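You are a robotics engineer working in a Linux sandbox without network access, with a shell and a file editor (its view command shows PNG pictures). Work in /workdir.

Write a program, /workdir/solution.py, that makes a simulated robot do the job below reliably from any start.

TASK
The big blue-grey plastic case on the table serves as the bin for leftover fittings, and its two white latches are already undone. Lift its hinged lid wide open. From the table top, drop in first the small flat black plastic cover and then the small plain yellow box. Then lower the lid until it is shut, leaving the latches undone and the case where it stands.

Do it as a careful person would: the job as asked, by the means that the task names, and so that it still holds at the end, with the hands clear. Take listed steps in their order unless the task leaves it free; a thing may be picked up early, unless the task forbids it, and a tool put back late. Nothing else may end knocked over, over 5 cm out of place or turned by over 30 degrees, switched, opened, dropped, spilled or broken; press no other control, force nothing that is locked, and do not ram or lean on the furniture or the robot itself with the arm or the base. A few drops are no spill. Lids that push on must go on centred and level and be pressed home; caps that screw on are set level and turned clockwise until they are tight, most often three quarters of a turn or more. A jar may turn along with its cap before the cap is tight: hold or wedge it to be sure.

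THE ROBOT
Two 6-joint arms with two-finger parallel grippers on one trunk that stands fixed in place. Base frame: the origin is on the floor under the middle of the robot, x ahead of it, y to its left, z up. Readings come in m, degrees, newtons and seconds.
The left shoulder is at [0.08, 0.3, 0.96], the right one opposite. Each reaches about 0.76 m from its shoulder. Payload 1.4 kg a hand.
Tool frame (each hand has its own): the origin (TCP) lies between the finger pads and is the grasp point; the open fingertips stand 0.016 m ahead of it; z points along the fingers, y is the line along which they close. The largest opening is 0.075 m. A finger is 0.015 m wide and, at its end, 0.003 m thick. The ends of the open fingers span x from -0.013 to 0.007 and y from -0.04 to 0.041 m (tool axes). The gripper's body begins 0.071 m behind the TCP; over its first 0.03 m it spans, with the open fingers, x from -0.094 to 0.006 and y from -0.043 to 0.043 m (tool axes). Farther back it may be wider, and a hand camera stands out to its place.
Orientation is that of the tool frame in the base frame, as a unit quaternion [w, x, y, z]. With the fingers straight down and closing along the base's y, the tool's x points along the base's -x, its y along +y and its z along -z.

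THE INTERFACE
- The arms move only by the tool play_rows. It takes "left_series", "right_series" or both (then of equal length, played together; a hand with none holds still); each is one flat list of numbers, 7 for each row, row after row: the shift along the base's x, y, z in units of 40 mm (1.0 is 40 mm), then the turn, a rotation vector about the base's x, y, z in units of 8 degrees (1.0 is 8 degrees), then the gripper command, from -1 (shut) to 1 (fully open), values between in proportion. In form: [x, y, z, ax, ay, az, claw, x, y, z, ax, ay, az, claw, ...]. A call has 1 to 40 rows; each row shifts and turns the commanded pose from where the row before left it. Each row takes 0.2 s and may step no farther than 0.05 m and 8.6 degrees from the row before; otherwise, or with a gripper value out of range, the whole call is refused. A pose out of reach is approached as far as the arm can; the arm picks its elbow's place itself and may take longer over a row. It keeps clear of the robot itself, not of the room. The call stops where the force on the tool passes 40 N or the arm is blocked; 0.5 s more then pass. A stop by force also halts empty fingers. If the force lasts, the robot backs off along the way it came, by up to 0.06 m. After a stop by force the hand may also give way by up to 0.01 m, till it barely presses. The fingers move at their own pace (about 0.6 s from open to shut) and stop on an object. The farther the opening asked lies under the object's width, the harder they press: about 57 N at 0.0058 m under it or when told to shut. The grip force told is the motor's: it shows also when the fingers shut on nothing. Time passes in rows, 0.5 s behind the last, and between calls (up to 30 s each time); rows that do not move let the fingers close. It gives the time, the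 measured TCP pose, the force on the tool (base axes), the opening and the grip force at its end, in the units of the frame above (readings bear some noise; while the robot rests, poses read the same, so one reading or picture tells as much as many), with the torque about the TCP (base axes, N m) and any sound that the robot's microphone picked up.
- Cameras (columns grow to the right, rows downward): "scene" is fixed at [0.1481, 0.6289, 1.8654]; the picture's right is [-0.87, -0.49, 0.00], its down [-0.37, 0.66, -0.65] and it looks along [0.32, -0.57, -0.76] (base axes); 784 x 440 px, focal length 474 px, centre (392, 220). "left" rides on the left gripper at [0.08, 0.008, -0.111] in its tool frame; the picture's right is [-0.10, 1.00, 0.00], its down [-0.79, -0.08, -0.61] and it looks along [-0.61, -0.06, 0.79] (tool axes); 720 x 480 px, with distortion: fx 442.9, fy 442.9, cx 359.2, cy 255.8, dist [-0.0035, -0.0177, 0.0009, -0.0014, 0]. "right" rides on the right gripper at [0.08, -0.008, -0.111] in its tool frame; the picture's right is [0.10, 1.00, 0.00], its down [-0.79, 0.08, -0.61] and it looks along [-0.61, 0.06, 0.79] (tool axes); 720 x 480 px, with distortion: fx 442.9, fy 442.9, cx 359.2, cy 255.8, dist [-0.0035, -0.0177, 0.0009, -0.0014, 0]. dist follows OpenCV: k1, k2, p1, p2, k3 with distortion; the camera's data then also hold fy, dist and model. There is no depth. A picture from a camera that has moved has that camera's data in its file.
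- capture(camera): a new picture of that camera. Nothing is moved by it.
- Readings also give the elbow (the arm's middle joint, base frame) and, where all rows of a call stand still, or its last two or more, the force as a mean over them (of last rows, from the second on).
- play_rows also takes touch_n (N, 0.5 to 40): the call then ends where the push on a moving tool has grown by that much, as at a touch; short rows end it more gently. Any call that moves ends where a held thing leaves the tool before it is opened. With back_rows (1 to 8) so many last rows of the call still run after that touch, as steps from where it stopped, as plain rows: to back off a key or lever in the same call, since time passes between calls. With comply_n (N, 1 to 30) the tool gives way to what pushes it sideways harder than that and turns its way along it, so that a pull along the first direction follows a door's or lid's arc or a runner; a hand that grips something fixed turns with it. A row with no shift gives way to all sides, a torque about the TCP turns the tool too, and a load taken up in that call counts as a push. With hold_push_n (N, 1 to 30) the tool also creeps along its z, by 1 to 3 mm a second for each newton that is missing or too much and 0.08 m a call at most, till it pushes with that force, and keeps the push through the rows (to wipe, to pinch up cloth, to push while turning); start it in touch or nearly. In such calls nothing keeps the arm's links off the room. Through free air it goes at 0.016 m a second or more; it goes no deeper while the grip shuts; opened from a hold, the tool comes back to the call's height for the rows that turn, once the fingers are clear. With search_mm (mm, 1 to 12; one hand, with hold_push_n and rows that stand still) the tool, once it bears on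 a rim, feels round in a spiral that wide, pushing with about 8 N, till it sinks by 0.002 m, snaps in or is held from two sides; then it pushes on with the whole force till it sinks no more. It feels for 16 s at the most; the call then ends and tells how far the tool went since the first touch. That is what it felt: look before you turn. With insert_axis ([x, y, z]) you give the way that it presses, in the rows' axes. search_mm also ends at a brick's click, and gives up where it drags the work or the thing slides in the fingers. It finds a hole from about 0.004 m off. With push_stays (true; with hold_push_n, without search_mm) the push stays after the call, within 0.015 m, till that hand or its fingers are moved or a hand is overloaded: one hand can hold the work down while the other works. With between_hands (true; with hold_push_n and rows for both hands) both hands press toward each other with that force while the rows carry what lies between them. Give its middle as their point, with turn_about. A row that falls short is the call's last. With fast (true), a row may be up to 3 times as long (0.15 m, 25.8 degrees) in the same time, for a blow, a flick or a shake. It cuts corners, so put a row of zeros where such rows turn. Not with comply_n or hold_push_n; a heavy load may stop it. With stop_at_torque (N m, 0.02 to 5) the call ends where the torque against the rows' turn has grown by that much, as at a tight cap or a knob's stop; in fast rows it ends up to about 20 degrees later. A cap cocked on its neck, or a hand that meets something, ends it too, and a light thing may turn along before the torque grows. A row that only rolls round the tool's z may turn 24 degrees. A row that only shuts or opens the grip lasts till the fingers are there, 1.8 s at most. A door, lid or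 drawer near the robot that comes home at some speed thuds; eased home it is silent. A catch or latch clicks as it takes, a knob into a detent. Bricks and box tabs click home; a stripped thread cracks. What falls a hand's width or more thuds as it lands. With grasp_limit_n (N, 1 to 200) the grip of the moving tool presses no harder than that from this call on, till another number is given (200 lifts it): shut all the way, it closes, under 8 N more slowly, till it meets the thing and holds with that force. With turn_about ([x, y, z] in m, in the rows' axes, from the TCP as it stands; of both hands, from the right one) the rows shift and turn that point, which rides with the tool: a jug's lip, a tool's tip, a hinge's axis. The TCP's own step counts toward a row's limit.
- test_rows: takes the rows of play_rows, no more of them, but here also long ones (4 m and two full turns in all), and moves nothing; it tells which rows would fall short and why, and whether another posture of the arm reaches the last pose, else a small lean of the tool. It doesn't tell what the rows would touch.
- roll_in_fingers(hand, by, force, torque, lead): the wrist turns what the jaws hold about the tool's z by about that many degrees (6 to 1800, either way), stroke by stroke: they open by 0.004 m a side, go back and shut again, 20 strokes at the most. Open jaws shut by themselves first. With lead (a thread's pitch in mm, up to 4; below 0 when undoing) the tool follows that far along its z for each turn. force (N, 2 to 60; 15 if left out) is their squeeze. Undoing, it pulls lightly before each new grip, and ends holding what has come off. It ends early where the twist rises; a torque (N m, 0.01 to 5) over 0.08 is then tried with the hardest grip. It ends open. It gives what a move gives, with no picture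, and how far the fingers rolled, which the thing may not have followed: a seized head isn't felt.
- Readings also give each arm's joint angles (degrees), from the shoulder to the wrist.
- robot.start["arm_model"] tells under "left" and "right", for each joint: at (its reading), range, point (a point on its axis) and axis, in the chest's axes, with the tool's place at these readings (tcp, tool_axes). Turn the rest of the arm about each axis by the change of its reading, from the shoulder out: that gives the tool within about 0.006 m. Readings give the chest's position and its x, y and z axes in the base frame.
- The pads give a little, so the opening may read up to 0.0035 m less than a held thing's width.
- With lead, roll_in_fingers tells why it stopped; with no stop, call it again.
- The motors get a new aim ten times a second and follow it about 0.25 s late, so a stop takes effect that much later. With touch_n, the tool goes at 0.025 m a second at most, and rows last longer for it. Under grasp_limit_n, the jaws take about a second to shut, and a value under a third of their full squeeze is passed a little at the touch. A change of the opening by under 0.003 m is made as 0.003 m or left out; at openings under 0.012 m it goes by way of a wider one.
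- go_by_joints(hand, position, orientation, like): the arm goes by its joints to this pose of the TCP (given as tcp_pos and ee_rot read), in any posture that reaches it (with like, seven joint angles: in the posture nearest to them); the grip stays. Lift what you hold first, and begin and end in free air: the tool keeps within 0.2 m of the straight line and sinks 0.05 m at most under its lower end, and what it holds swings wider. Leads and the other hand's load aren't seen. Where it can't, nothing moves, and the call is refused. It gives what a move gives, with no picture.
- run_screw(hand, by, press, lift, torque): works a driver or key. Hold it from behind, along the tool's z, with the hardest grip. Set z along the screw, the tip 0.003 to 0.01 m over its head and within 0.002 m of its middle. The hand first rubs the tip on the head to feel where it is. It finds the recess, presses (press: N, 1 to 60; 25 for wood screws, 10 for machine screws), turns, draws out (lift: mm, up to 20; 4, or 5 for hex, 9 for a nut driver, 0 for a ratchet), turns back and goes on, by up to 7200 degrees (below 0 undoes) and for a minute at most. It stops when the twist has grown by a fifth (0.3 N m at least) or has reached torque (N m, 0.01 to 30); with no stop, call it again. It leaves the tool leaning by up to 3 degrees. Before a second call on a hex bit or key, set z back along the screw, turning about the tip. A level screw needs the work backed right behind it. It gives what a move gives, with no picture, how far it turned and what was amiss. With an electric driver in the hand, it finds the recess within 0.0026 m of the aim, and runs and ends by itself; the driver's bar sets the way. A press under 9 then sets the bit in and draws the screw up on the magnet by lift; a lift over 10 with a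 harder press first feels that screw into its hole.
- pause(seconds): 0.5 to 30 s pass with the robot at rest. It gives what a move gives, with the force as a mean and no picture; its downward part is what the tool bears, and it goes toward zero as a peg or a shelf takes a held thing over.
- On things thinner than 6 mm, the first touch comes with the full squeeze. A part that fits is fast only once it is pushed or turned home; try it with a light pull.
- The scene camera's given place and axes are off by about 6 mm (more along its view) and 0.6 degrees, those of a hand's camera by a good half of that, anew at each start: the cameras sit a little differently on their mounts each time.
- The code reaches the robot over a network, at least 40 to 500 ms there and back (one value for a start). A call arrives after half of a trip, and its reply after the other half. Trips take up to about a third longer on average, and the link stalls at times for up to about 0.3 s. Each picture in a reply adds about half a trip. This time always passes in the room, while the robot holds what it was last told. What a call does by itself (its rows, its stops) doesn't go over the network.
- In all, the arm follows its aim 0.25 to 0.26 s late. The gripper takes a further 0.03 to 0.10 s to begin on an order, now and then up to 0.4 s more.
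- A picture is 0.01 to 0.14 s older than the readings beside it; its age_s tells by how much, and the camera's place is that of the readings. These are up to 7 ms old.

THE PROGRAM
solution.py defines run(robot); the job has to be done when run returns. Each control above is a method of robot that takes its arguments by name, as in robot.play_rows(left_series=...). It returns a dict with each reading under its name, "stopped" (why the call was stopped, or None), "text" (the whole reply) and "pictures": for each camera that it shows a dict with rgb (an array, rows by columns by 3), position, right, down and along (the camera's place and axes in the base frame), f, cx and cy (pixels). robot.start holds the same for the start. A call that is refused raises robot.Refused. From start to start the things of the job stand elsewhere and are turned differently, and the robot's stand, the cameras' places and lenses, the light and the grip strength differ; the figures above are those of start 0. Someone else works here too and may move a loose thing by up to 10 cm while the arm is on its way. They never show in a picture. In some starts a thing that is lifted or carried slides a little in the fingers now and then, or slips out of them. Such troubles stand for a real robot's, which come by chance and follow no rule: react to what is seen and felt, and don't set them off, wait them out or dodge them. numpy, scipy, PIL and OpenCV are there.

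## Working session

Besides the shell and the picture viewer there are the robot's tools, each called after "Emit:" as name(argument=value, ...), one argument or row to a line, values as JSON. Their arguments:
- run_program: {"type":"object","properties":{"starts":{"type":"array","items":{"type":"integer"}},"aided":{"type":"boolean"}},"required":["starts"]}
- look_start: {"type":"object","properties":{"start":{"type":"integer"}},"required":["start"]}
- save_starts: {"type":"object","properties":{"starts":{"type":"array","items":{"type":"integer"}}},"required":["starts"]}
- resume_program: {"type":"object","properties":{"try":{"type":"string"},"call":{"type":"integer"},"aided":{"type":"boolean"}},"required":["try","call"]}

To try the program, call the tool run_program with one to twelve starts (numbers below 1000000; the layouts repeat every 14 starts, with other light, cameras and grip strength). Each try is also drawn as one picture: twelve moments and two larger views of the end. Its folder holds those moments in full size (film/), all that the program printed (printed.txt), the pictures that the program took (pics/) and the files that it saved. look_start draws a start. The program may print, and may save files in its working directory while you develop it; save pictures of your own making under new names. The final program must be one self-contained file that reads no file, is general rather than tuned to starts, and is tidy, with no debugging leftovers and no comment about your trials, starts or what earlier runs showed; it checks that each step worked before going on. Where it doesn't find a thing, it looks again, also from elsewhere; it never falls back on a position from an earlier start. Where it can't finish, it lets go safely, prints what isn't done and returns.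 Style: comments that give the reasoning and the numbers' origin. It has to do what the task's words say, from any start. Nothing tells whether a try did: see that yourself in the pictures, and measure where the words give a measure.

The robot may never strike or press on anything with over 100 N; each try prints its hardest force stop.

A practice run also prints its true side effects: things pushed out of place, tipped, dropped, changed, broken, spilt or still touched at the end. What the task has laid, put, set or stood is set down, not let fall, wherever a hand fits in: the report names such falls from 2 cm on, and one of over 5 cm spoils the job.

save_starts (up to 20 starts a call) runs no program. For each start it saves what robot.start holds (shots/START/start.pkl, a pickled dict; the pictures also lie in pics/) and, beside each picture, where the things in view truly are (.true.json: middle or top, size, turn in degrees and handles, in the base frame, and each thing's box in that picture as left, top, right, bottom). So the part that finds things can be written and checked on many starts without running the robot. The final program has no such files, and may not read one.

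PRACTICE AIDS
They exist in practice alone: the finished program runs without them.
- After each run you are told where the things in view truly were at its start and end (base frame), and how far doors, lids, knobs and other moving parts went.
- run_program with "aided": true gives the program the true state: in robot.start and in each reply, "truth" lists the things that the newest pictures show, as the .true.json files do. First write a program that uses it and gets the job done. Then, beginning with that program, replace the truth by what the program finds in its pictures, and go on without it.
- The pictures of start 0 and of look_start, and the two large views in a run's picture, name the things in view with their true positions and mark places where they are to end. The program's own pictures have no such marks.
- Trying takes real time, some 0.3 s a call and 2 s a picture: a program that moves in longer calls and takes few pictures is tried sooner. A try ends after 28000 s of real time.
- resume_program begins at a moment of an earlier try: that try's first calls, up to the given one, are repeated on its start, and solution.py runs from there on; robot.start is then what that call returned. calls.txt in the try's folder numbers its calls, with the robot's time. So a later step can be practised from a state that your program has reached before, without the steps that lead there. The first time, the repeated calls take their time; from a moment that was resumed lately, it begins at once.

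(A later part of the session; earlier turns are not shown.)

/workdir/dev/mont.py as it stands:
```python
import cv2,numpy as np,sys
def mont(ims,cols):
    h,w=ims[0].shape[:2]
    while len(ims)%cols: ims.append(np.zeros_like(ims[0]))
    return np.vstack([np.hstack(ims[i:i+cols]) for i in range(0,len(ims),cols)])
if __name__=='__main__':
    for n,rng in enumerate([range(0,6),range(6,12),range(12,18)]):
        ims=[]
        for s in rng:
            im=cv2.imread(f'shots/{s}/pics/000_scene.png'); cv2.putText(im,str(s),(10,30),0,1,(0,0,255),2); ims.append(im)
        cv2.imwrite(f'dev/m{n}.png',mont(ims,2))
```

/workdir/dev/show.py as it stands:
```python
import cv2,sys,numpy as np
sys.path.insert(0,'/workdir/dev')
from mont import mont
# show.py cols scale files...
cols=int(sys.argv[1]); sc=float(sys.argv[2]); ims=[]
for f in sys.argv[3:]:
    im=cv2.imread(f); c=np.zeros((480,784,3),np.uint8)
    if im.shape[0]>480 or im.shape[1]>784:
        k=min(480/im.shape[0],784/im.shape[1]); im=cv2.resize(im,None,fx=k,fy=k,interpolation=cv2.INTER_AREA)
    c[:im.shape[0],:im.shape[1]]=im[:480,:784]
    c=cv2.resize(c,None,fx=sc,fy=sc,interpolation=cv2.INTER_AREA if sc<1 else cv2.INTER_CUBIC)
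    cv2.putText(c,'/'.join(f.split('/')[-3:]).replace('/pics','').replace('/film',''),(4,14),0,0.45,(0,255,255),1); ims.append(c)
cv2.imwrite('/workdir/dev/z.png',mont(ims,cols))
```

Emit:
run_program(
  starts=[114,115,116,117,118,119,120,2001,2002,2003],
)

```text
start 114: the program ran to its end; ended at 361 s after 144 calls; force stops 0; side effects: none; picture: runs/022_start114/film.png
truly, at the start (base frame, m): hinge case lid middle [0.57, 0.159, 0.994], turned to -0.0 degrees (shut 0.0, open 100.0); stay cover middle [0.396, -0.116, 0.888], turned 12.0 degrees; hinge case middle [0.57, 0.16, 0.93], turned -30.0 degrees; bit box middle [0.41, -0.01, 0.919], turned -180.0 degrees; hinge case right latch middle [0.574, -0.053, 0.952], turned to 80.0 degrees (shut 0.0, open 80.0); pipe bender lever middle [0.532, 0.592, 0.945], turned to 0.0 degrees (shut 0.0, open 100.0); hinge case left latch middle [0.384, 0.057, 0.952], turned to 80.0 degrees (shut 0.0, open 80.0); socket parts drawer middle [0.524, 0.157, 0.749], slid to 0.0 (shut 0.0, open 0.372); last length of the pipe in the bender middle [0.58, 0.574, 0.92], turned to 0.0 degrees (shut 0.0, open 30.0); breakers drawer middle [0.524, 0.612, 0.749], slid to 0.0 (shut 0.0, open 0.372); fourth length of the pipe in the bender middle [0.58, 0.658, 0.92], turned to 0.0 degrees (shut 0.0, open 23.0); small wall unit middle [0.41, -0.68, 0.725], turned -90.0 degrees; third length of the pipe in the bender middle [0.58, 0.681, 0.92], turned to 0.0 degrees (shut 0.0, open 23.0); pipe bender roller middle [0.556, 0.71, 0.92], turned to 0.0 degrees (shut 0.0, open 360.0)
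truly, at the end (base frame, m): hinge case lid middle [0.57, 0.159, 0.994], turned to -0.0 degrees (shut 0.0, open 100.0); stay cover middle [0.567, 0.196, 0.911], turned 50.0 degrees; hinge case middle [0.57, 0.16, 0.93], turned -30.0 degrees; bit box middle [0.483, 0.159, 0.907], turned 180.0 degrees; pipe bender lever middle [0.532, 0.592, 0.945], turned to 0.0 degrees (shut 0.0, open 100.0); cup hinge middle [0.509, 0.302, 0.895], turned -36.0 degrees; cup hinge middle [0.468, 0.23, 0.895], turned -21.0 degrees; last length of the pipe in the bender middle [0.58, 0.574, 0.92], turned to 0.0 degrees (shut 0.0, open 30.0); cup hinge middle [0.415, 0.142, 0.895], turned -33.0 degrees; fourth length of the pipe in the bender middle [0.58, 0.658, 0.92], turned to 0.0 degrees (shut 0.0, open 23.0); third length of the pipe in the bender middle [0.58, 0.681, 0.92], turned to 0.0 degrees (shut 0.0, open 23.0); pipe bender roller middle [0.556, 0.71, 0.92], turned to 0.0 degrees (shut 0.0, open 360.0); cup hinge middle [0.612, 0.241, 0.895], turned -24.0 degrees; hinge case left latch middle [0.384, 0.058, 0.952], turned to 80.0 degrees (shut 0.0, open 80.0); breakers drawer middle [0.524, 0.612, 0.749], slid to 0.0 (shut 0.0, open 0.372); cup hinge middle [0.568, 0.165, 0.895], turned -35.0 degrees
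truly, parts that move: hinge case lid turns from 0 (shut) to 100 (open) degrees: -0 at the start, -0 to 95.3 on the way, -0 at the end; hinge case right latch turns from 0 (shut) to 80 (open) degrees: 80 at the start, 80 to 80 on the way, 80 at the end; pipe bender lever turns from 0 (shut) to 100 (open) degrees: 0 at the start, 0 to 0 on the way, 0 at the end; hinge case left latch turns from 0 (shut) to 80 (open) degrees: 80 at the start, 80 to 80 on the way, 80 at the end; socket parts drawer slides from 0 (shut) to 372 (open) mm: 0 at the start, 0 to 0 on the way, 0 at the end; last length of the pipe in the bender turns from 0 (shut) to 30 (open) degrees: 0 at the start, 0 to 0 on the way, 0 at the end; breakers drawer slides from 0 (shut) to 372 (open) mm: 0 at the start, 0 to 0 on the way, 0 at the end; fourth length of the pipe in the bender turns from 0 (shut) to 23 (open) degrees: 0 at the start, 0 to 0 on the way, 0 at the end
Done: the cover and the box are in the case, and its lid is shut.

start 115: the program ran to its end; ended at 341 s after 144 calls; force stops 0; side effects: none; picture: runs/022_start115/film.png
truly, at the start (base frame, m): hinge case lid middle [0.62, 0.159, 0.994], turned to -0.0 degrees (shut 0.0, open 100.0); stay cover middle [0.471, -0.137, 0.888], turned 161.0 degrees; hinge case middle [0.62, 0.16, 0.93], turned -30.0 degrees; bit box middle [0.46, -0.01, 0.919], turned -180.0 degrees; hinge case left latch middle [0.434, 0.057, 0.952], turned to 80.0 degrees (shut 0.0, open 80.0); socket parts drawer middle [0.574, 0.157, 0.749], slid to 0.0 (shut 0.0, open 0.372); hinge case right latch middle [0.624, -0.053, 0.952], turned to 80.0 degrees (shut 0.0, open 80.0); pipe bender lever middle [0.582, 0.592, 0.945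], turned to 0.0 degrees (shut 0.0, open 100.0); small wall unit middle [0.46, -0.68, 0.725], turned -90.0 degrees; last length of the pipe in the bender middle [0.63, 0.574, 0.92], turned to 0.0 degrees (shut 0.0, open 30.0); breakers drawer middle [0.574, 0.612, 0.749], slid to 0.0 (shut 0.0, open 0.372)
truly, at the end (base frame, m): hinge case lid middle [0.62, 0.159, 0.994], turned to -0.0 degrees (shut 0.0, open 100.0); stay cover middle [0.644, 0.187, 0.906], turned -170.0 degrees; hinge case middle [0.62, 0.16, 0.93], turned -30.0 degrees; bit box middle [0.537, 0.14, 0.913], turned 159.0 degrees; pipe bender lever middle [0.582, 0.592, 0.945], turned to 0.0 degrees (shut 0.0, open 100.0); cup hinge middle [0.559, 0.302, 0.895], turned -36.0 degrees; cup hinge middle [0.514, 0.224, 0.895], turned -28.0 degrees; cup hinge middle [0.469, 0.146, 0.895], turned -29.0 degrees; last length of the pipe in the bender middle [0.63, 0.574, 0.92], turned to 0.0 degrees (shut 0.0, open 30.0); hinge case left latch middle [0.434, 0.057, 0.952], turned to 80.0 degrees (shut 0.0, open 80.0)
truly, parts that move: hinge case lid turns from 0 (shut) to 100 (open) degrees: -0 at the start, -0 to 94.8 on the way, -0 at the end; hinge case left latch turns from 0 (shut) to 80 (open) degrees: 80 at the start, 80 to 80 on the way, 80 at the end; socket parts drawer slides from 0 (shut) to 372 (open) mm: 0 at the start, 0 to 0 on the way, 0 at the end; hinge case right latch turns from 0 (shut) to 80 (open) degrees: 80 at the start, 80 to 80 on the way, 80 at the end; pipe bender lever turns from 0 (shut) to 100 (open) degrees: 0 at the start, 0 to 0 on the way, 0 at the end; last length of the pipe in the bender turns from 0 (shut) to 30 (open) degrees: 0 at the start, 0 to 0 on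 the way, 0 at the end; breakers drawer slides from 0 (shut) to 372 (open) mm: 0 at the start, 0 to 0 on the way, 0 at the end
Done: the cover and the box are in the case, and its lid is shut.

start 116: the program ran to its end; ended at 363 s after 167 calls; force stops 0; side effects: none; picture: runs/022_start116/film.png
truly, at the start (base frame, m): hinge case lid middle [0.57, 0.109, 0.994], turned to -0.0 degrees (shut 0.0, open 100.0); stay cover middle [0.404, -0.172, 0.888], turned -165.0 degrees; hinge case middle [0.57, 0.11, 0.93], turned -30.0 degrees; bit box middle [0.41, -0.06, 0.919], turned -180.0 degrees; hinge case right latch middle [0.574, -0.103, 0.952], turned to 80.0 degrees (shut 0.0, open 80.0); hinge case left latch middle [0.384, 0.007, 0.952], turned to 80.0 degrees (shut 0.0, open 80.0); socket parts drawer middle [0.524, 0.107, 0.749], slid to 0.0 (shut 0.0, open 0.372); breakers drawer middle [0.524, 0.562, 0.749], slid to 0.0 (shut 0.0, open 0.372); insulating tape middle [0.79, -0.11, 0.889], turned -90.0 degrees
truly, at the end (base frame, m): hinge case lid middle [0.657, 0.26, 1.128], turned to 94.7 degrees (shut 0.0, open 100.0); stay cover middle [0.457, 0.14, 0.901], turned 159.0 degrees; hinge case middle [0.57, 0.11, 0.93], turned -30.0 degrees; bit box middle [0.41, -0.06, 0.919], turned -180.0 degrees; pipe bender lever middle [0.532, 0.542, 0.945], turned to 0.0 degrees (shut 0.0, open 100.0); cup hinge middle [0.509, 0.252, 0.895], turned -36.0 degrees; cup hinge middle [0.464, 0.174, 0.895], turned -28.0 degrees; cup hinge middle [0.419, 0.096, 0.895], turned -29.0 degrees; cup hinge middle [0.612, 0.191, 0.895], turned -24.0 degrees
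truly, parts that move: hinge case lid turns from 0 (shut) to 100 (open) degrees: -0 at the start, -0 to 94.7 on the way, 94.7 at the end; hinge case right latch turns from 0 (shut) to 80 (open) degrees: 80 at the start, 80 to 80 on the way, 80 at the end; hinge case left latch turns from 0 (shut) to 80 (open) degrees: 80 at the start, 80 to 80 on the way, 80 at the end; socket parts drawer slides from 0 (shut) to 372 (open) mm: 0 at the start, 0 to 0 on the way, 0 at the end; breakers drawer slides from 0 (shut) to 372 (open) mm: 0 at the start, 0 to 0 on the way, 0 at the end; pipe bender lever turns from 0 (shut) to 100 (open) degrees: 0 at the start, 0 to 0 on the way, 0 at the end; last length of the pipe in the bender turns from 0 (shut) to 30 (open) degrees: 0 at the start, 0 to 0 on the way, 0 at the end; fourth length of the pipe in the bender turns from 0 (shut) to 23 (open) degrees: 0 at the start, 0 to 0 on the way, 0 at the end
Trouble: the yellow box is not to be seen.
Trouble: the yellow box is not to be seen.
Not done: put in the yellow box; shut the lid

start 117: the program ran to its end; ended at 431 s after 187 calls; force stops 0; side effects: none; picture: runs/022_start117/film.png
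truly, at the start (base frame, m): hinge case lid middle [0.57, 0.109, 0.994], turned to -0.0 degrees (shut 0.0, open 100.0); stay cover middle [0.553, -0.163, 0.888], turned -30.0 degrees; hinge case middle [0.57, 0.11, 0.93], turned -30.0 degrees; bit box middle [0.41, -0.06, 0.919], turned -180.0 degrees; hinge case right latch middle [0.574, -0.103, 0.952], turned to 80.0 degrees (shut 0.0, open 80.0); hinge case left latch middle [0.384, 0.007, 0.952], turned to 80.0 degrees (shut 0.0, open 80.0); socket parts drawer middle [0.524, 0.107, 0.749], slid to 0.0 (shut 0.0, open 0.372); pipe bender lever middle [0.532, 0.542, 0.945], turned to 0.0 degrees (shut 0.0, open 100.0); last length of the pipe in the bender middle [0.58, 0.524, 0.92], turned to 0.0 degrees (shut 0.0, open 30.0); breakers drawer middle [0.524, 0.562, 0.749], slid to 0.0 (shut 0.0, open 0.372); insulating tape middle [0.79, -0.11, 0.889], turned -90.0 degrees; pipe bender roller middle [0.556, 0.66, 0.92], turned to 0.0 degrees (shut 0.0, open 360.0)
truly, at the end (base frame, m): hinge case lid middle [0.571, 0.109, 0.994], turned to -0.0 degrees (shut 0.0, open 100.0); stay cover middle [0.603, 0.127, 0.9], turned -39.0 degrees; hinge case middle [0.572, 0.11, 0.93], turned -30.0 degrees; bit box middle [0.503, 0.201, 0.909], turned 19.0 degrees; pipe bender lever middle [0.532, 0.542, 0.945], turned to 0.0 degrees (shut 0.0, open 100.0); last length of the pipe in the bender middle [0.58, 0.524, 0.92], turned to 0.0 degrees (shut 0.0, open 30.0); cup hinge middle [0.464, 0.168, 0.895], turned -33.0 degrees; pipe bender roller middle [0.556, 0.66, 0.92], turned to 0.0 degrees (shut 0.0, open 360.0); cup hinge middle [0.421, 0.095, 0.895], turned -29.0 degrees; breakers drawer middle [0.524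, 0.562, 0.749], slid to 0.0 (shut 0.0, open 0.372); cup hinge middle [0.614, 0.191, 0.895], turned -24.0 degrees
truly, parts that move: hinge case lid turns from 0 (shut) to 100 (open) degrees: -0 at the start, -0 to 96.6 on the way, -0 at the end; hinge case right latch turns from 0 (shut) to 80 (open) degrees: 80 at the start, 80 to 80 on the way, 80 at the end; hinge case left latch turns from 0 (shut) to 80 (open) degrees: 80 at the start, 80 to 80 on the way, 80 at the end; socket parts drawer slides from 0 (shut) to 372 (open) mm: 0 at the start, 0 to 0 on the way, 0 at the end; pipe bender lever turns from 0 (shut) to 100 (open) degrees: 0 at the start, 0 to 0 on the way, 0 at the end; last length of the pipe in the bender turns from 0 (shut) to 30 (open) degrees: 0 at the start, 0 to 0 on the way, 0 at the end; breakers drawer slides from 0 (shut) to 372 (open) mm: 0 at the start, 0 to 0 on the way, 0 at the end; pipe bender roller turns from 0 (shut) to 360 (open) degrees: 0 at the start, 0 to 0 on the way, 0 at the end
Done: the cover and the box are in the case, and its lid is shut.

start 118: the program ran to its end; ended at 465 s after 170 calls; force stops 0; side effects: none; picture: runs/022_start118/film.png
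truly, at the start (base frame, m): hinge case lid middle [0.57, 0.159, 0.994], turned to -0.0 degrees (shut 0.0, open 100.0); stay cover middle [0.488, -0.119, 0.888], turned -14.0 degrees; hinge case middle [0.57, 0.16, 0.93], turned -30.0 degrees; bit box middle [0.41, -0.01, 0.919], turned -180.0 degrees; hinge case right latch middle [0.574, -0.053, 0.952], turned to 80.0 degrees (shut 0.0, open 80.0); hinge case left latch middle [0.384, 0.057, 0.952], turned to 80.0 degrees (shut 0.0, open 80.0); socket parts drawer middle [0.524, 0.157, 0.749], slid to 0.0 (shut 0.0, open 0.372); breakers drawer middle [0.524, 0.612, 0.749], slid to 0.0 (shut 0.0, open 0.372); small wall unit middle [0.41, -0.68, 0.725], turned -90.0 degrees
truly, at the end (base frame, m): hinge case lid middle [0.57, 0.159, 0.994], turned to -0.0 degrees (shut 0.0, open 100.0); stay cover middle [0.625, 0.155, 0.909], turned -22.0 degrees; hinge case middle [0.57, 0.16, 0.93], turned -30.0 degrees; bit box middle [0.449, 0.167, 0.924], turned 136.0 degrees; cup hinge middle [0.509, 0.302, 0.895], turned -36.0 degrees; cup hinge middle [0.464, 0.224, 0.895], turned -28.0 degrees; cup hinge middle [0.419, 0.146, 0.895], turned -29.0 degrees; cup hinge middle [0.612, 0.241, 0.895], turned -24.0 degrees; hinge case left latch middle [0.384, 0.058, 0.952], turned to 80.0 degrees (shut 0.0, open 80.0); small wall unit middle [0.41, -0.68, 0.725], turned -90.0 degrees; cup hinge middle [0.568, 0.164, 0.895], turned -35.0 degrees
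truly, parts that move: hinge case lid turns from 0 (shut) to 100 (open) degrees: -0 at the start, -0 to 96.4 on the way, -0 at the end; hinge case right latch turns from 0 (shut) to 80 (open) degrees: 80 at the start, 80 to 80 on the way, 80 at the end; hinge case left latch turns from 0 (shut) to 80 (open) degrees: 80 at the start, 80 to 80 on the way, 80 at the end; socket parts drawer slides from 0 (shut) to 372 (open) mm: 0 at the start, 0 to 0 on the way, 0 at the end; breakers drawer slides from 0 (shut) to 372 (open) mm: 0 at the start, 0 to 0 on the way, 0 at the end
The black cover slipped out of the fingers.
Done: the cover and the box are in the case, and its lid is shut.

start 119: the program ran to its end; ended at 425 s after 183 calls; force stops 0; side effects: none; picture: runs/022_start119/film.png
truly, at the start (base frame, m): hinge case lid middle [0.57, 0.159, 0.994], turned to -0.0 degrees (shut 0.0, open 100.0); stay cover middle [0.503, -0.121, 0.888], turned 116.0 degrees; hinge case middle [0.57, 0.16, 0.93], turned -30.0 degrees; bit box middle [0.41, -0.01, 0.919], turned -180.0 degrees; hinge case right latch middle [0.574, -0.053, 0.952], turned to 80.0 degrees (shut 0.0, open 80.0); pipe bender lever middle [0.532, 0.592, 0.945], turned to 0.0 degrees (shut 0.0, open 100.0); hinge case left latch middle [0.384, 0.057, 0.952], turned to 80.0 degrees (shut 0.0, open 80.0); socket parts drawer middle [0.524, 0.157, 0.749], slid to 0.0 (shut 0.0, open 0.372); last length of the pipe in the bender middle [0.58, 0.574, 0.92], turned to 0.0 degrees (shut 0.0, open 30.0); breakers drawer middle [0.524, 0.612, 0.749], slid to 0.0 (shut 0.0, open 0.372); small wall unit middle [0.41, -0.68, 0.725], turned -90.0 degrees
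truly, at the end (base frame, m): hinge case lid middle [0.57, 0.16, 0.994], turned to -0.0 degrees (shut 0.0, open 100.0); stay cover middle [0.534, 0.142, 0.91], turned -98.0 degrees; hinge case middle [0.57, 0.16, 0.93], turned -30.0 degrees; bit box middle [0.46, 0.168, 0.911], turned -177.0 degrees; pipe bender lever middle [0.532, 0.592, 0.945], turned to 0.0 degrees (shut 0.0, open 100.0); cup hinge middle [0.509, 0.302, 0.895], turned -36.0 degrees; cup hinge middle [0.464, 0.225, 0.895], turned -28.0 degrees; last length of the pipe in the bender middle [0.58, 0.574, 0.92], turned to 0.0 degrees (shut 0.0, open 30.0); cup hinge middle [0.612, 0.242, 0.895], turned -24.0 degrees; hinge case left latch middle [0.384, 0.058, 0.952], turned to 80.0 degrees (shut 0.0, open 80.0); cup hinge middle [0.568, 0.165, 0.895], turned -35.0 degrees; small wall unit middle [0.41, -0.68, 0.725], turned -90.0 degrees
truly, parts that move: hinge case lid turns from 0 (shut) to 100 (open) degrees: -0 at the start, -0 to 96.5 on the way, -0 at the end; hinge case right latch turns from 0 (shut) to 80 (open) degrees: 80 at the start, 80 to 80 on the way, 80 at the end; pipe bender lever turns from 0 (shut) to 100 (open) degrees: 0 at the start, 0 to 0 on the way, 0 at the end; hinge case left latch turns from 0 (shut) to 80 (open) degrees: 80 at the start, 80 to 80 on the way, 80 at the end; socket parts drawer slides from 0 (shut) to 372 (open) mm: 0 at the start, 0 to 0 on the way, 0 at the end; last length of the pipe in the bender turns from 0 (shut) to 30 (open) degrees: 0 at the start, 0 to 0 on the way, 0 at the end; breakers drawer slides from 0 (shut) to 372 (open) mm: 0 at the start, 0 to 0 on the way, 0 at the end
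Done: the cover and the box are in the case, and its lid is shut.

start 120: the program ran to its end; ended at 432 s after 169 calls; force stops 0; side effects: none; picture: runs/022_start120/film.png
truly, at the start (base frame, m): hinge case lid middle [0.57, 0.159, 0.994], turned to -0.0 degrees (shut 0.0, open 100.0); stay cover middle [0.453, -0.125, 0.888], turned 15.0 degrees; hinge case middle [0.57, 0.16, 0.93], turned -30.0 degrees; bit box middle [0.41, -0.01, 0.919], turned -180.0 degrees; hinge case right latch middle [0.574, -0.053, 0.952], turned to 80.0 degrees (shut 0.0, open 80.0); pipe bender lever middle [0.532, 0.592, 0.945], turned to 0.0 degrees (shut 0.0, open 100.0); hinge case left latch middle [0.384, 0.057, 0.952], turned to 80.0 degrees (shut 0.0, open 80.0); socket parts drawer middle [0.524, 0.157, 0.749], slid to 0.0 (shut 0.0, open 0.372); last length of the pipe in the bender middle [0.58, 0.574, 0.92], turned to 0.0 degrees (shut 0.0, open 30.0); breakers drawer middle [0.524, 0.612, 0.749], slid to 0.0 (shut 0.0, open 0.372); fourth length of the pipe in the bender middle [0.58, 0.658, 0.92], turned to 0.0 degrees (shut 0.0, open 23.0); small wall unit middle [0.41, -0.68, 0.725], turned -90.0 degrees; third length of the pipe in the bender middle [0.58, 0.681, 0.92], turned to 0.0 degrees (shut 0.0, open 23.0)
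truly, at the end (base frame, m): hinge case lid middle [0.57, 0.16, 0.994], turned to -0.0 degrees (shut 0.0, open 100.0); stay cover middle [0.644, 0.11, 0.9], turned -3.0 degrees; hinge case middle [0.57, 0.16, 0.93], turned -30.0 degrees; bit box middle [0.5, 0.131, 0.914], turned 119.0 degrees; pipe bender lever middle [0.532, 0.592, 0.945], turned to 0.0 degrees (shut 0.0, open 100.0); cup hinge middle [0.509, 0.302, 0.895], turned -36.0 degrees; cup hinge middle [0.464, 0.224, 0.895], turned -28.0 degrees; last length of the pipe in the bender middle [0.58, 0.574, 0.92], turned to 0.0 degrees (shut 0.0, open 30.0); cup hinge middle [0.419, 0.146, 0.895], turned -29.0 degrees; fourth length of the pipe in the bender middle [0.58, 0.658, 0.92], turned to 0.0 degrees (shut 0.0, open 23.0); third length of the pipe in the bender middle [0.58, 0.681, 0.92], turned to 0.0 degrees (shut 0.0, open 23.0); cup hinge middle [0.612, 0.242, 0.895], turned -24.0 degrees; hinge case left latch middle [0.384, 0.058, 0.952], turned to 80.0 degrees (shut 0.0, open 80.0); cup hinge middle [0.57, 0.168, 0.895], turned -38.0 degrees; small wall unit middle [0.41, -0.68, 0.725], turned -90.0 degrees
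truly, parts that move: hinge case lid turns from 0 (shut) to 100 (open) degrees: -0 at the start, -0 to 96.7 on the way, -0 at the end; hinge case right latch turns from 0 (shut) to 80 (open) degrees: 80 at the start, 80 to 80 on the way, 80 at the end; pipe bender lever turns from 0 (shut) to 100 (open) degrees: 0 at the start, 0 to 0 on the way, 0 at the end; hinge case left latch turns from 0 (shut) to 80 (open) degrees: 80 at the start, 80 to 80 on the way, 80 at the end; socket parts drawer slides from 0 (shut) to 372 (open) mm: 0 at the start, 0 to 0 on the way, 0 at the end; last length of the pipe in the bender turns from 0 (shut) to 30 (open) degrees: 0 at the start, 0 to 0 on the way, 0 at the end; breakers drawer slides from 0 (shut) to 372 (open) mm: 0 at the start, 0 to 0 on the way, 0 at the end; fourth length of the pipe in the bender turns from 0 (shut) to 23 (open) degrees: 0 at the start, 0 to 0 on the way, 0 at the end
The black cover is not well in the fingers.
Done: the cover and the box are in the case, and its lid is shut.

start 2001: the program ran to its end; ended at 379 s after 162 calls; force stops 0; side effects: none; picture: runs/022_start2001/film.png
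truly, at the start (base frame, m): hinge case lid middle [0.57, 0.109, 0.994], turned to -0.0 degrees (shut 0.0, open 100.0); stay cover middle [0.407, -0.181, 0.888], turned -144.0 degrees; hinge case middle [0.57, 0.11, 0.93], turned -30.0 degrees; bit box middle [0.41, -0.06, 0.919], turned -180.0 degrees; hinge case right latch middle [0.574, -0.103, 0.952], turned to 80.0 degrees (shut 0.0, open 80.0); hinge case left latch middle [0.384, 0.007, 0.952], turned to 80.0 degrees (shut 0.0, open 80.0); socket parts drawer middle [0.524, 0.107, 0.749], slid to 0.0 (shut 0.0, open 0.372); pipe bender lever middle [0.532, 0.542, 0.945], turned to 0.0 degrees (shut 0.0, open 100.0); last length of the pipe in the bender middle [0.58, 0.524, 0.92], turned to 0.0 degrees (shut 0.0, open 30.0); breakers drawer middle [0.524, 0.562, 0.749], slid to 0.0 (shut 0.0, open 0.372); insulating tape middle [0.79, -0.11, 0.889], turned -90.0 degrees
truly, at the end (base frame, m): hinge case lid middle [0.571, 0.109, 0.994], turned to -0.0 degrees (shut 0.0, open 100.0); stay cover middle [0.454, 0.122, 0.904], turned -166.0 degrees; hinge case middle [0.572, 0.11, 0.93], turned -30.0 degrees; bit box middle [0.552, 0.064, 0.911], turned -50.0 degrees; pipe bender lever middle [0.532, 0.542, 0.945], turned to 0.0 degrees (shut 0.0, open 100.0); last length of the pipe in the bender middle [0.58, 0.524, 0.92], turned to 0.0 degrees (shut 0.0, open 30.0); cup hinge middle [0.511, 0.252, 0.895], turned -36.0 degrees; cup hinge middle [0.466, 0.173, 0.895], turned -28.0 degrees; cup hinge middle [0.614, 0.191, 0.895], turned -24.0 degrees
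truly, parts that move: hinge case lid turns from 0 (shut) to 100 (open) degrees: -0 at the start, -0 to 96.9 on the way, -0 at the end; hinge case right latch turns from 0 (shut) to 80 (open) degrees: 80 at the start, 80 to 80 on the way, 80 at the end; hinge case left latch turns from 0 (shut) to 80 (open) degrees: 80 at the start, 80 to 80 on the way, 80 at the end; socket parts drawer slides from 0 (shut) to 372 (open) mm: 0 at the start, 0 to 0 on the way, 0 at the end; pipe bender lever turns from 0 (shut) to 100 (open) degrees: 0 at the start, 0 to 0 on the way, 0 at the end; last length of the pipe in the bender turns from 0 (shut) to 30 (open) degrees: 0 at the start, 0 to 0 on the way, 0 at the end; breakers drawer slides from 0 (shut) to 372 (open) mm: 0 at the start, 0 to 0 on the way, 0 at the end
The black cover slipped out of the fingers.
Done: the cover and the box are in the case, and its lid is shut.

start 2002: the program ran to its end; ended at 363 s after 146 calls; force stops 0; side effects: none; picture: runs/022_start2002/film.png
truly, at the start (base frame, m): hinge case lid middle [0.57, 0.109, 0.994], turned to -0.0 degrees (shut 0.0, open 100.0); stay cover middle [0.384, -0.188, 0.888], turned 175.0 degrees; hinge case middle [0.57, 0.11, 0.93], turned -30.0 degrees; bit box middle [0.41, -0.06, 0.919], turned -180.0 degrees; hinge case right latch middle [0.574, -0.103, 0.952], turned to 80.0 degrees (shut 0.0, open 80.0); hinge case left latch middle [0.384, 0.007, 0.952], turned to 80.0 degrees (shut 0.0, open 80.0); socket parts drawer middle [0.524, 0.107, 0.749], slid to 0.0 (shut 0.0, open 0.372); pipe bender lever middle [0.532, 0.542, 0.945], turned to 0.0 degrees (shut 0.0, open 100.0); last length of the pipe in the bender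 middle [0.58, 0.524, 0.92], turned to 0.0 degrees (shut 0.0, open 30.0); breakers drawer middle [0.524, 0.562, 0.749], slid to 0.0 (shut 0.0, open 0.372); fourth length of the pipe in the bender middle [0.58, 0.608, 0.92], turned to 0.0 degrees (shut 0.0, open 23.0); third length of the pipe in the bender middle [0.58, 0.631, 0.92], turned to 0.0 degrees (shut 0.0, open 23.0); insulating tape middle [0.79, -0.11, 0.889], turned -90.0 degrees
truly, at the end (base frame, m): hinge case lid middle [0.57, 0.11, 0.994], turned to -0.0 degrees (shut 0.0, open 100.0); stay cover middle [0.574, 0.058, 0.893], turned 139.0 degrees; hinge case middle [0.571, 0.111, 0.93], turned -30.0 degrees; bit box middle [0.481, 0.077, 0.909], turned 154.0 degrees; pipe bender lever middle [0.532, 0.542, 0.945], turned to 0.0 degrees (shut 0.0, open 100.0); cup hinge middle [0.51, 0.253, 0.895], turned -36.0 degrees; last length of the pipe in the bender middle [0.58, 0.524, 0.92], turned to 0.0 degrees (shut 0.0, open 30.0); cup hinge middle [0.465, 0.175, 0.895], turned -28.0 degrees; fourth length of the pipe in the bender middle [0.58, 0.608, 0.92], turned to 0.0 degrees (shut 0.0, open 23.0); third length of the pipe in the bender middle [0.58, 0.631, 0.92], turned to 0.0 degrees (shut 0.0, open 23.0); breakers drawer middle [0.524, 0.562, 0.749], slid to 0.0 (shut 0.0, open 0.372)
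truly, parts that move: hinge case lid turns from 0 (shut) to 100 (open) degrees: -0 at the start, -0 to 96.3 on the way, -0 at the end; hinge case right latch turns from 0 (shut) to 80 (open) degrees: 80 at the start, 80 to 80 on the way, 80 at the end; hinge case left latch turns from 0 (shut) to 80 (open) degrees: 80 at the start, 80 to 80 on the way, 80 at the end; socket parts drawer slides from 0 (shut) to 372 (open) mm: 0 at the start, 0 to 0 on the way, 0 at the end; pipe bender lever turns from 0 (shut) to 100 (open) degrees: 0 at the start, 0 to 0 on the way, 0 at the end; last length of the pipe in the bender turns from 0 (shut) to 30 (open) degrees: 0 at the start, 0 to 0 on the way, 0 at the end; breakers drawer slides from 0 (shut) to 372 (open) mm: 0 at the start, 0 to 0 on the way, 0 at the end; fourth length of the pipe in the bender turns from 0 (shut) to 23 (open) degrees: 0 at the start, 0 to 0 on the way, 0 at the end
Done: the cover and the box are in the case, and its lid is shut.

start 2003: the program ran to its end; ended at 371 s after 148 calls; force stops 0; side effects: none; picture: runs/022_start2003/film.png
truly, at the start (base frame, m): hinge case lid middle [0.57, 0.159, 0.994], turned to -0.0 degrees (shut 0.0, open 100.0); stay cover middle [0.373, -0.121, 0.888], turned 72.0 degrees; hinge case middle [0.57, 0.16, 0.93], turned -30.0 degrees; bit box middle [0.41, -0.01, 0.919], turned -180.0 degrees; hinge case right latch middle [0.574, -0.053, 0.952], turned to 80.0 degrees (shut 0.0, open 80.0); pipe bender lever middle [0.532, 0.592, 0.945], turned to 0.0 degrees (shut 0.0, open 100.0); hinge case left latch middle [0.384, 0.057, 0.952], turned to 80.0 degrees (shut 0.0, open 80.0); socket parts drawer middle [0.524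, 0.157, 0.749], slid to 0.0 (shut 0.0, open 0.372); last length of the pipe in the bender middle [0.58, 0.574, 0.92], turned to 0.0 degrees (shut 0.0, open 30.0); breakers drawer middle [0.524, 0.612, 0.749], slid to 0.0 (shut 0.0, open 0.372); fourth length of the pipe in the bender middle [0.58, 0.658, 0.92], turned to 0.0 degrees (shut 0.0, open 23.0); small wall unit middle [0.41, -0.68, 0.725], turned -90.0 degrees; third length of the pipe in the bender middle [0.58, 0.681, 0.92], turned to 0.0 degrees (shut 0.0, open 23.0)
truly, at the end (base frame, m): hinge case lid middle [0.571, 0.161, 0.994], turned to -0.0 degrees (shut 0.0, open 100.0); stay cover middle [0.48, 0.161, 0.905], turned 81.0 degrees; hinge case middle [0.571, 0.162, 0.93], turned -30.0 degrees; bit box middle [0.599, 0.103, 0.906], turned -85.0 degrees; pipe bender lever middle [0.532, 0.592, 0.945], turned to 0.0 degrees (shut 0.0, open 100.0); cup hinge middle [0.51, 0.304, 0.895], turned -36.0 degrees; cup hinge middle [0.465, 0.227, 0.895], turned -27.0 degrees; last length of the pipe in the bender middle [0.58, 0.574, 0.92], turned to 0.0 degrees (shut 0.0, open 30.0); cup hinge middle [0.42, 0.148, 0.895], turned -29.0 degrees; fourth length of the pipe in the bender middle [0.58, 0.658, 0.92], turned to 0.0 degrees (shut 0.0, open 23.0); third length of the pipe in the bender middle [0.58, 0.681, 0.92], turned to 0.0 degrees (shut 0.0, open 23.0); hinge case left latch middle [0.385, 0.059, 0.952], turned to 80.0 degrees (shut 0.0, open 80.0); cup hinge middle [0.613, 0.243, 0.895], turned -24.0 degrees; cup hinge middle [0.569, 0.166, 0.895], turned -35.0 degrees; breakers drawer middle [0.524, 0.612, 0.749], slid to 0.0 (shut 0.0, open 0.372); small wall unit middle [0.41, -0.68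, 0.725], turned -90.0 degrees
truly, parts that move: hinge case lid turns from 0 (shut) to 100 (open) degrees: -0 at the start, -0 to 97.2 on the way, -0 at the end; hinge case right latch turns from 0 (shut) to 80 (open) degrees: 80 at the start, 80 to 80 on the way, 80 at the end; pipe bender lever turns from 0 (shut) to 100 (open) degrees: 0 at the start, 0 to 0 on the way, 0 at the end; hinge case left latch turns from 0 (shut) to 80 (open) degrees: 80 at the start, 80 to 80 on the way, 80 at the end; socket parts drawer slides from 0 (shut) to 372 (open) mm: 0 at the start, 0 to 0 on the way, 0 at the end; last length of the pipe in the bender turns from 0 (shut) to 30 (open) degrees: 0 at the start, 0 to 0 on the way, 0 at the end; breakers drawer slides from 0 (shut) to 372 (open) mm: 0 at the start, 0 to 0 on the way, 0 at the end; fourth length of the pipe in the bender turns from 0 (shut) to 23 (open) degrees: 0 at the start, 0 to 0 on the way, 0 at the end
Done: the cover and the box are in the case, and its lid is shut.
```

```bash
cd /workdir; md5sum solution.py; ls runs/022_start116/pics/*.png | xargs -n1 basename | tr '\n' ' '; python3 dev/show.py 5 0.4 $(ls runs/022_start116/pics/*.png | sed -n '12,31p')
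```

```text
daa5f2308743a3deb0d5e7b6b4581171  solution.py
000_left.png 000_right.png 000_scene.png 007_scene.png 011_right.png 015_left.png 019_left.png 024_right.png 028_right.png 039_left.png 058_scene.png 062_right.png 065_right.png 070_right.png 074_right.png 077_right.png 081_right.png 085_right.png 089_right.png 092_right.png 096_right.png 101_left.png 106_right.png 109_right.png 114_right.png 132_right.png 135_right.png 138_right.png 142_right.png 145_right.png 148_right.png 152_right.png 156_left.png 160_left.png 165_scene.png 168_right.png 171_right.png 175_right.png 178_right.png 181_right.png 185_right.png 188_right.png 192_left.png 196_left.png 201_scene.png 
```

View /workdir/dev/z.png

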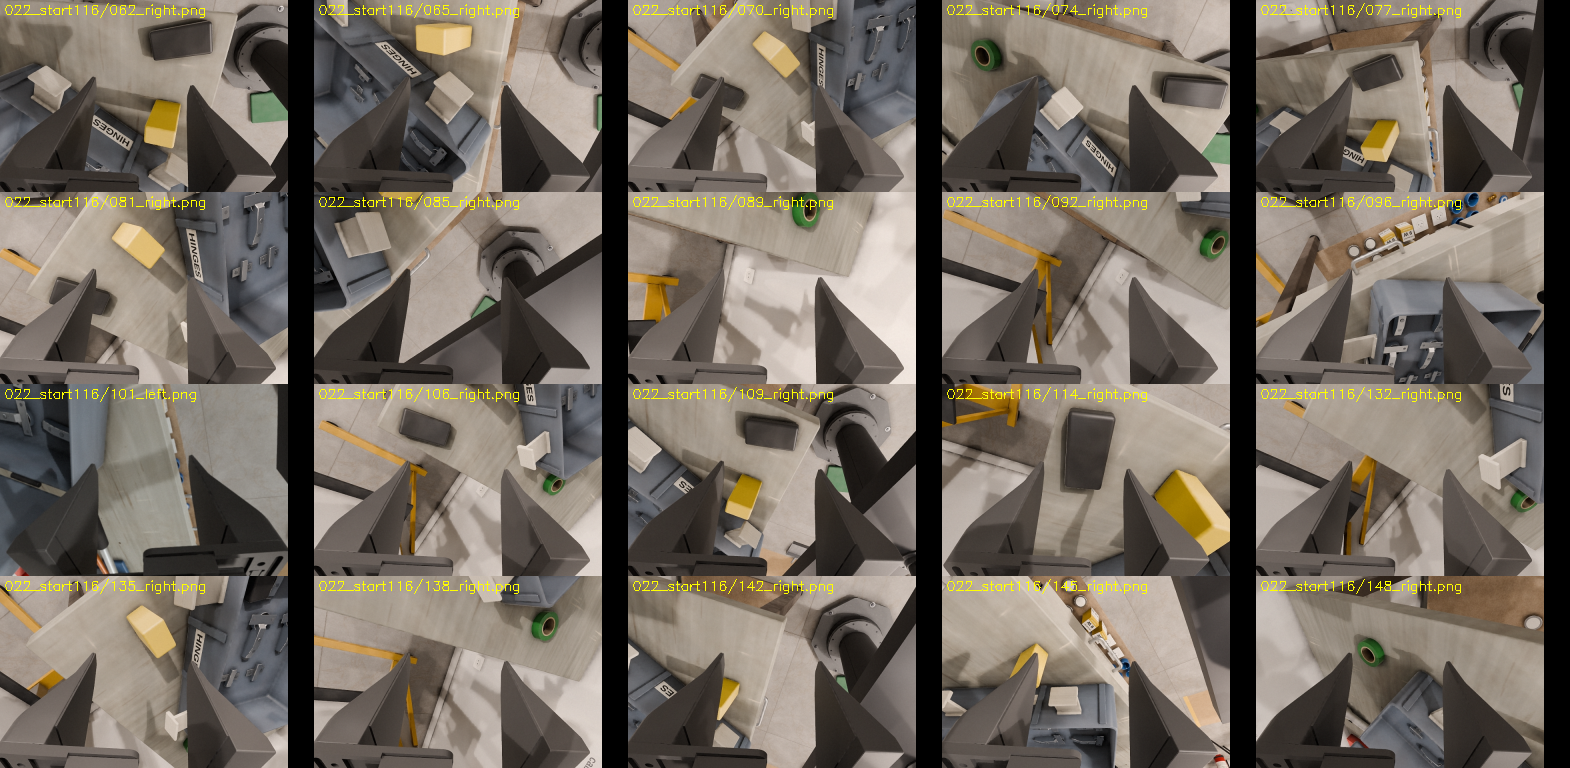

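```bash
cd /workdir; ls; ls dev runs | head -150; wc -l src/*.py; md5sum solution.py
```

```text
dev
old
pics
runs
shots
solution.py
src
start0
dev:
arm.pkl
arm1.py
arm2.py
ba.py
ba2.py
cmap.py
cov.pkl
data.py
devhooks.py
dim.pkl
dim2.pkl
err.py
feas.py
fit1.pkl
fit1.py
fit2.py
force.json
infos.pkl
kin.py
lg.sh
lib.py
mk.sh
mont.py
pnp1.py
show.py
t1.py
t2.py
t3.py
t_case.py
t_cov.py
t_cov2.py
t_cov3.py
t_cov4.py
t_depth.py
t_disp.py
t_lookout.py
t_lookout2.py
t_over.py
t_plan.py
t_plan2.py
t_plan3.py
t_plan4.py
t_plan5.py
t_plan6.py
t_show.py
t_things.py
tab.py
tips.py
tips2.py
tips3.py
util.py
vis.py
x_cal.py
z.png
zoom.py

runs:
002_start8
003_start10
003_start15
003_start3
003_start5
003_start7
004_start8
005_start10
006_start10
007_start10
008_start10
008_start17
008_start5
008_start8
009_start10
009_start5
010_start0
010_start1
010_start19
010_start2
010_start3
010_start4
011_start11
011_start12
011_start13
011_start19
011_start6
011_start7
011_start8
011_start9
012_start6
013_start6
014_start12
015_start10
015_start2
015_start5
016_start10
016_start13
016_start2
016_start5
016_start7
017_start2
017_start7
018_start10
018_start2
018_start5
019_start100
019_start101
019_start102
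019_start103
019_start104
019_start105
019_start106
020_start103
020_start105
020_start19
020_start7
021_start107
021_start108
021_start109
021_start110
021_start111
021_start112
021_start113
022_start114
022_start115
022_start116
022_start117
022_start118
022_start119
022_start120
022_start2001
022_start2002
022_start2003
  259 src/a_geom.py
  376 src/b_vision.py
  225 src/c_plan.py
   72 src/d_arm.py
  505 src/e_job.py
 1437 total
daa5f2308743a3deb0d5e7b6b4581171  solution.py
```

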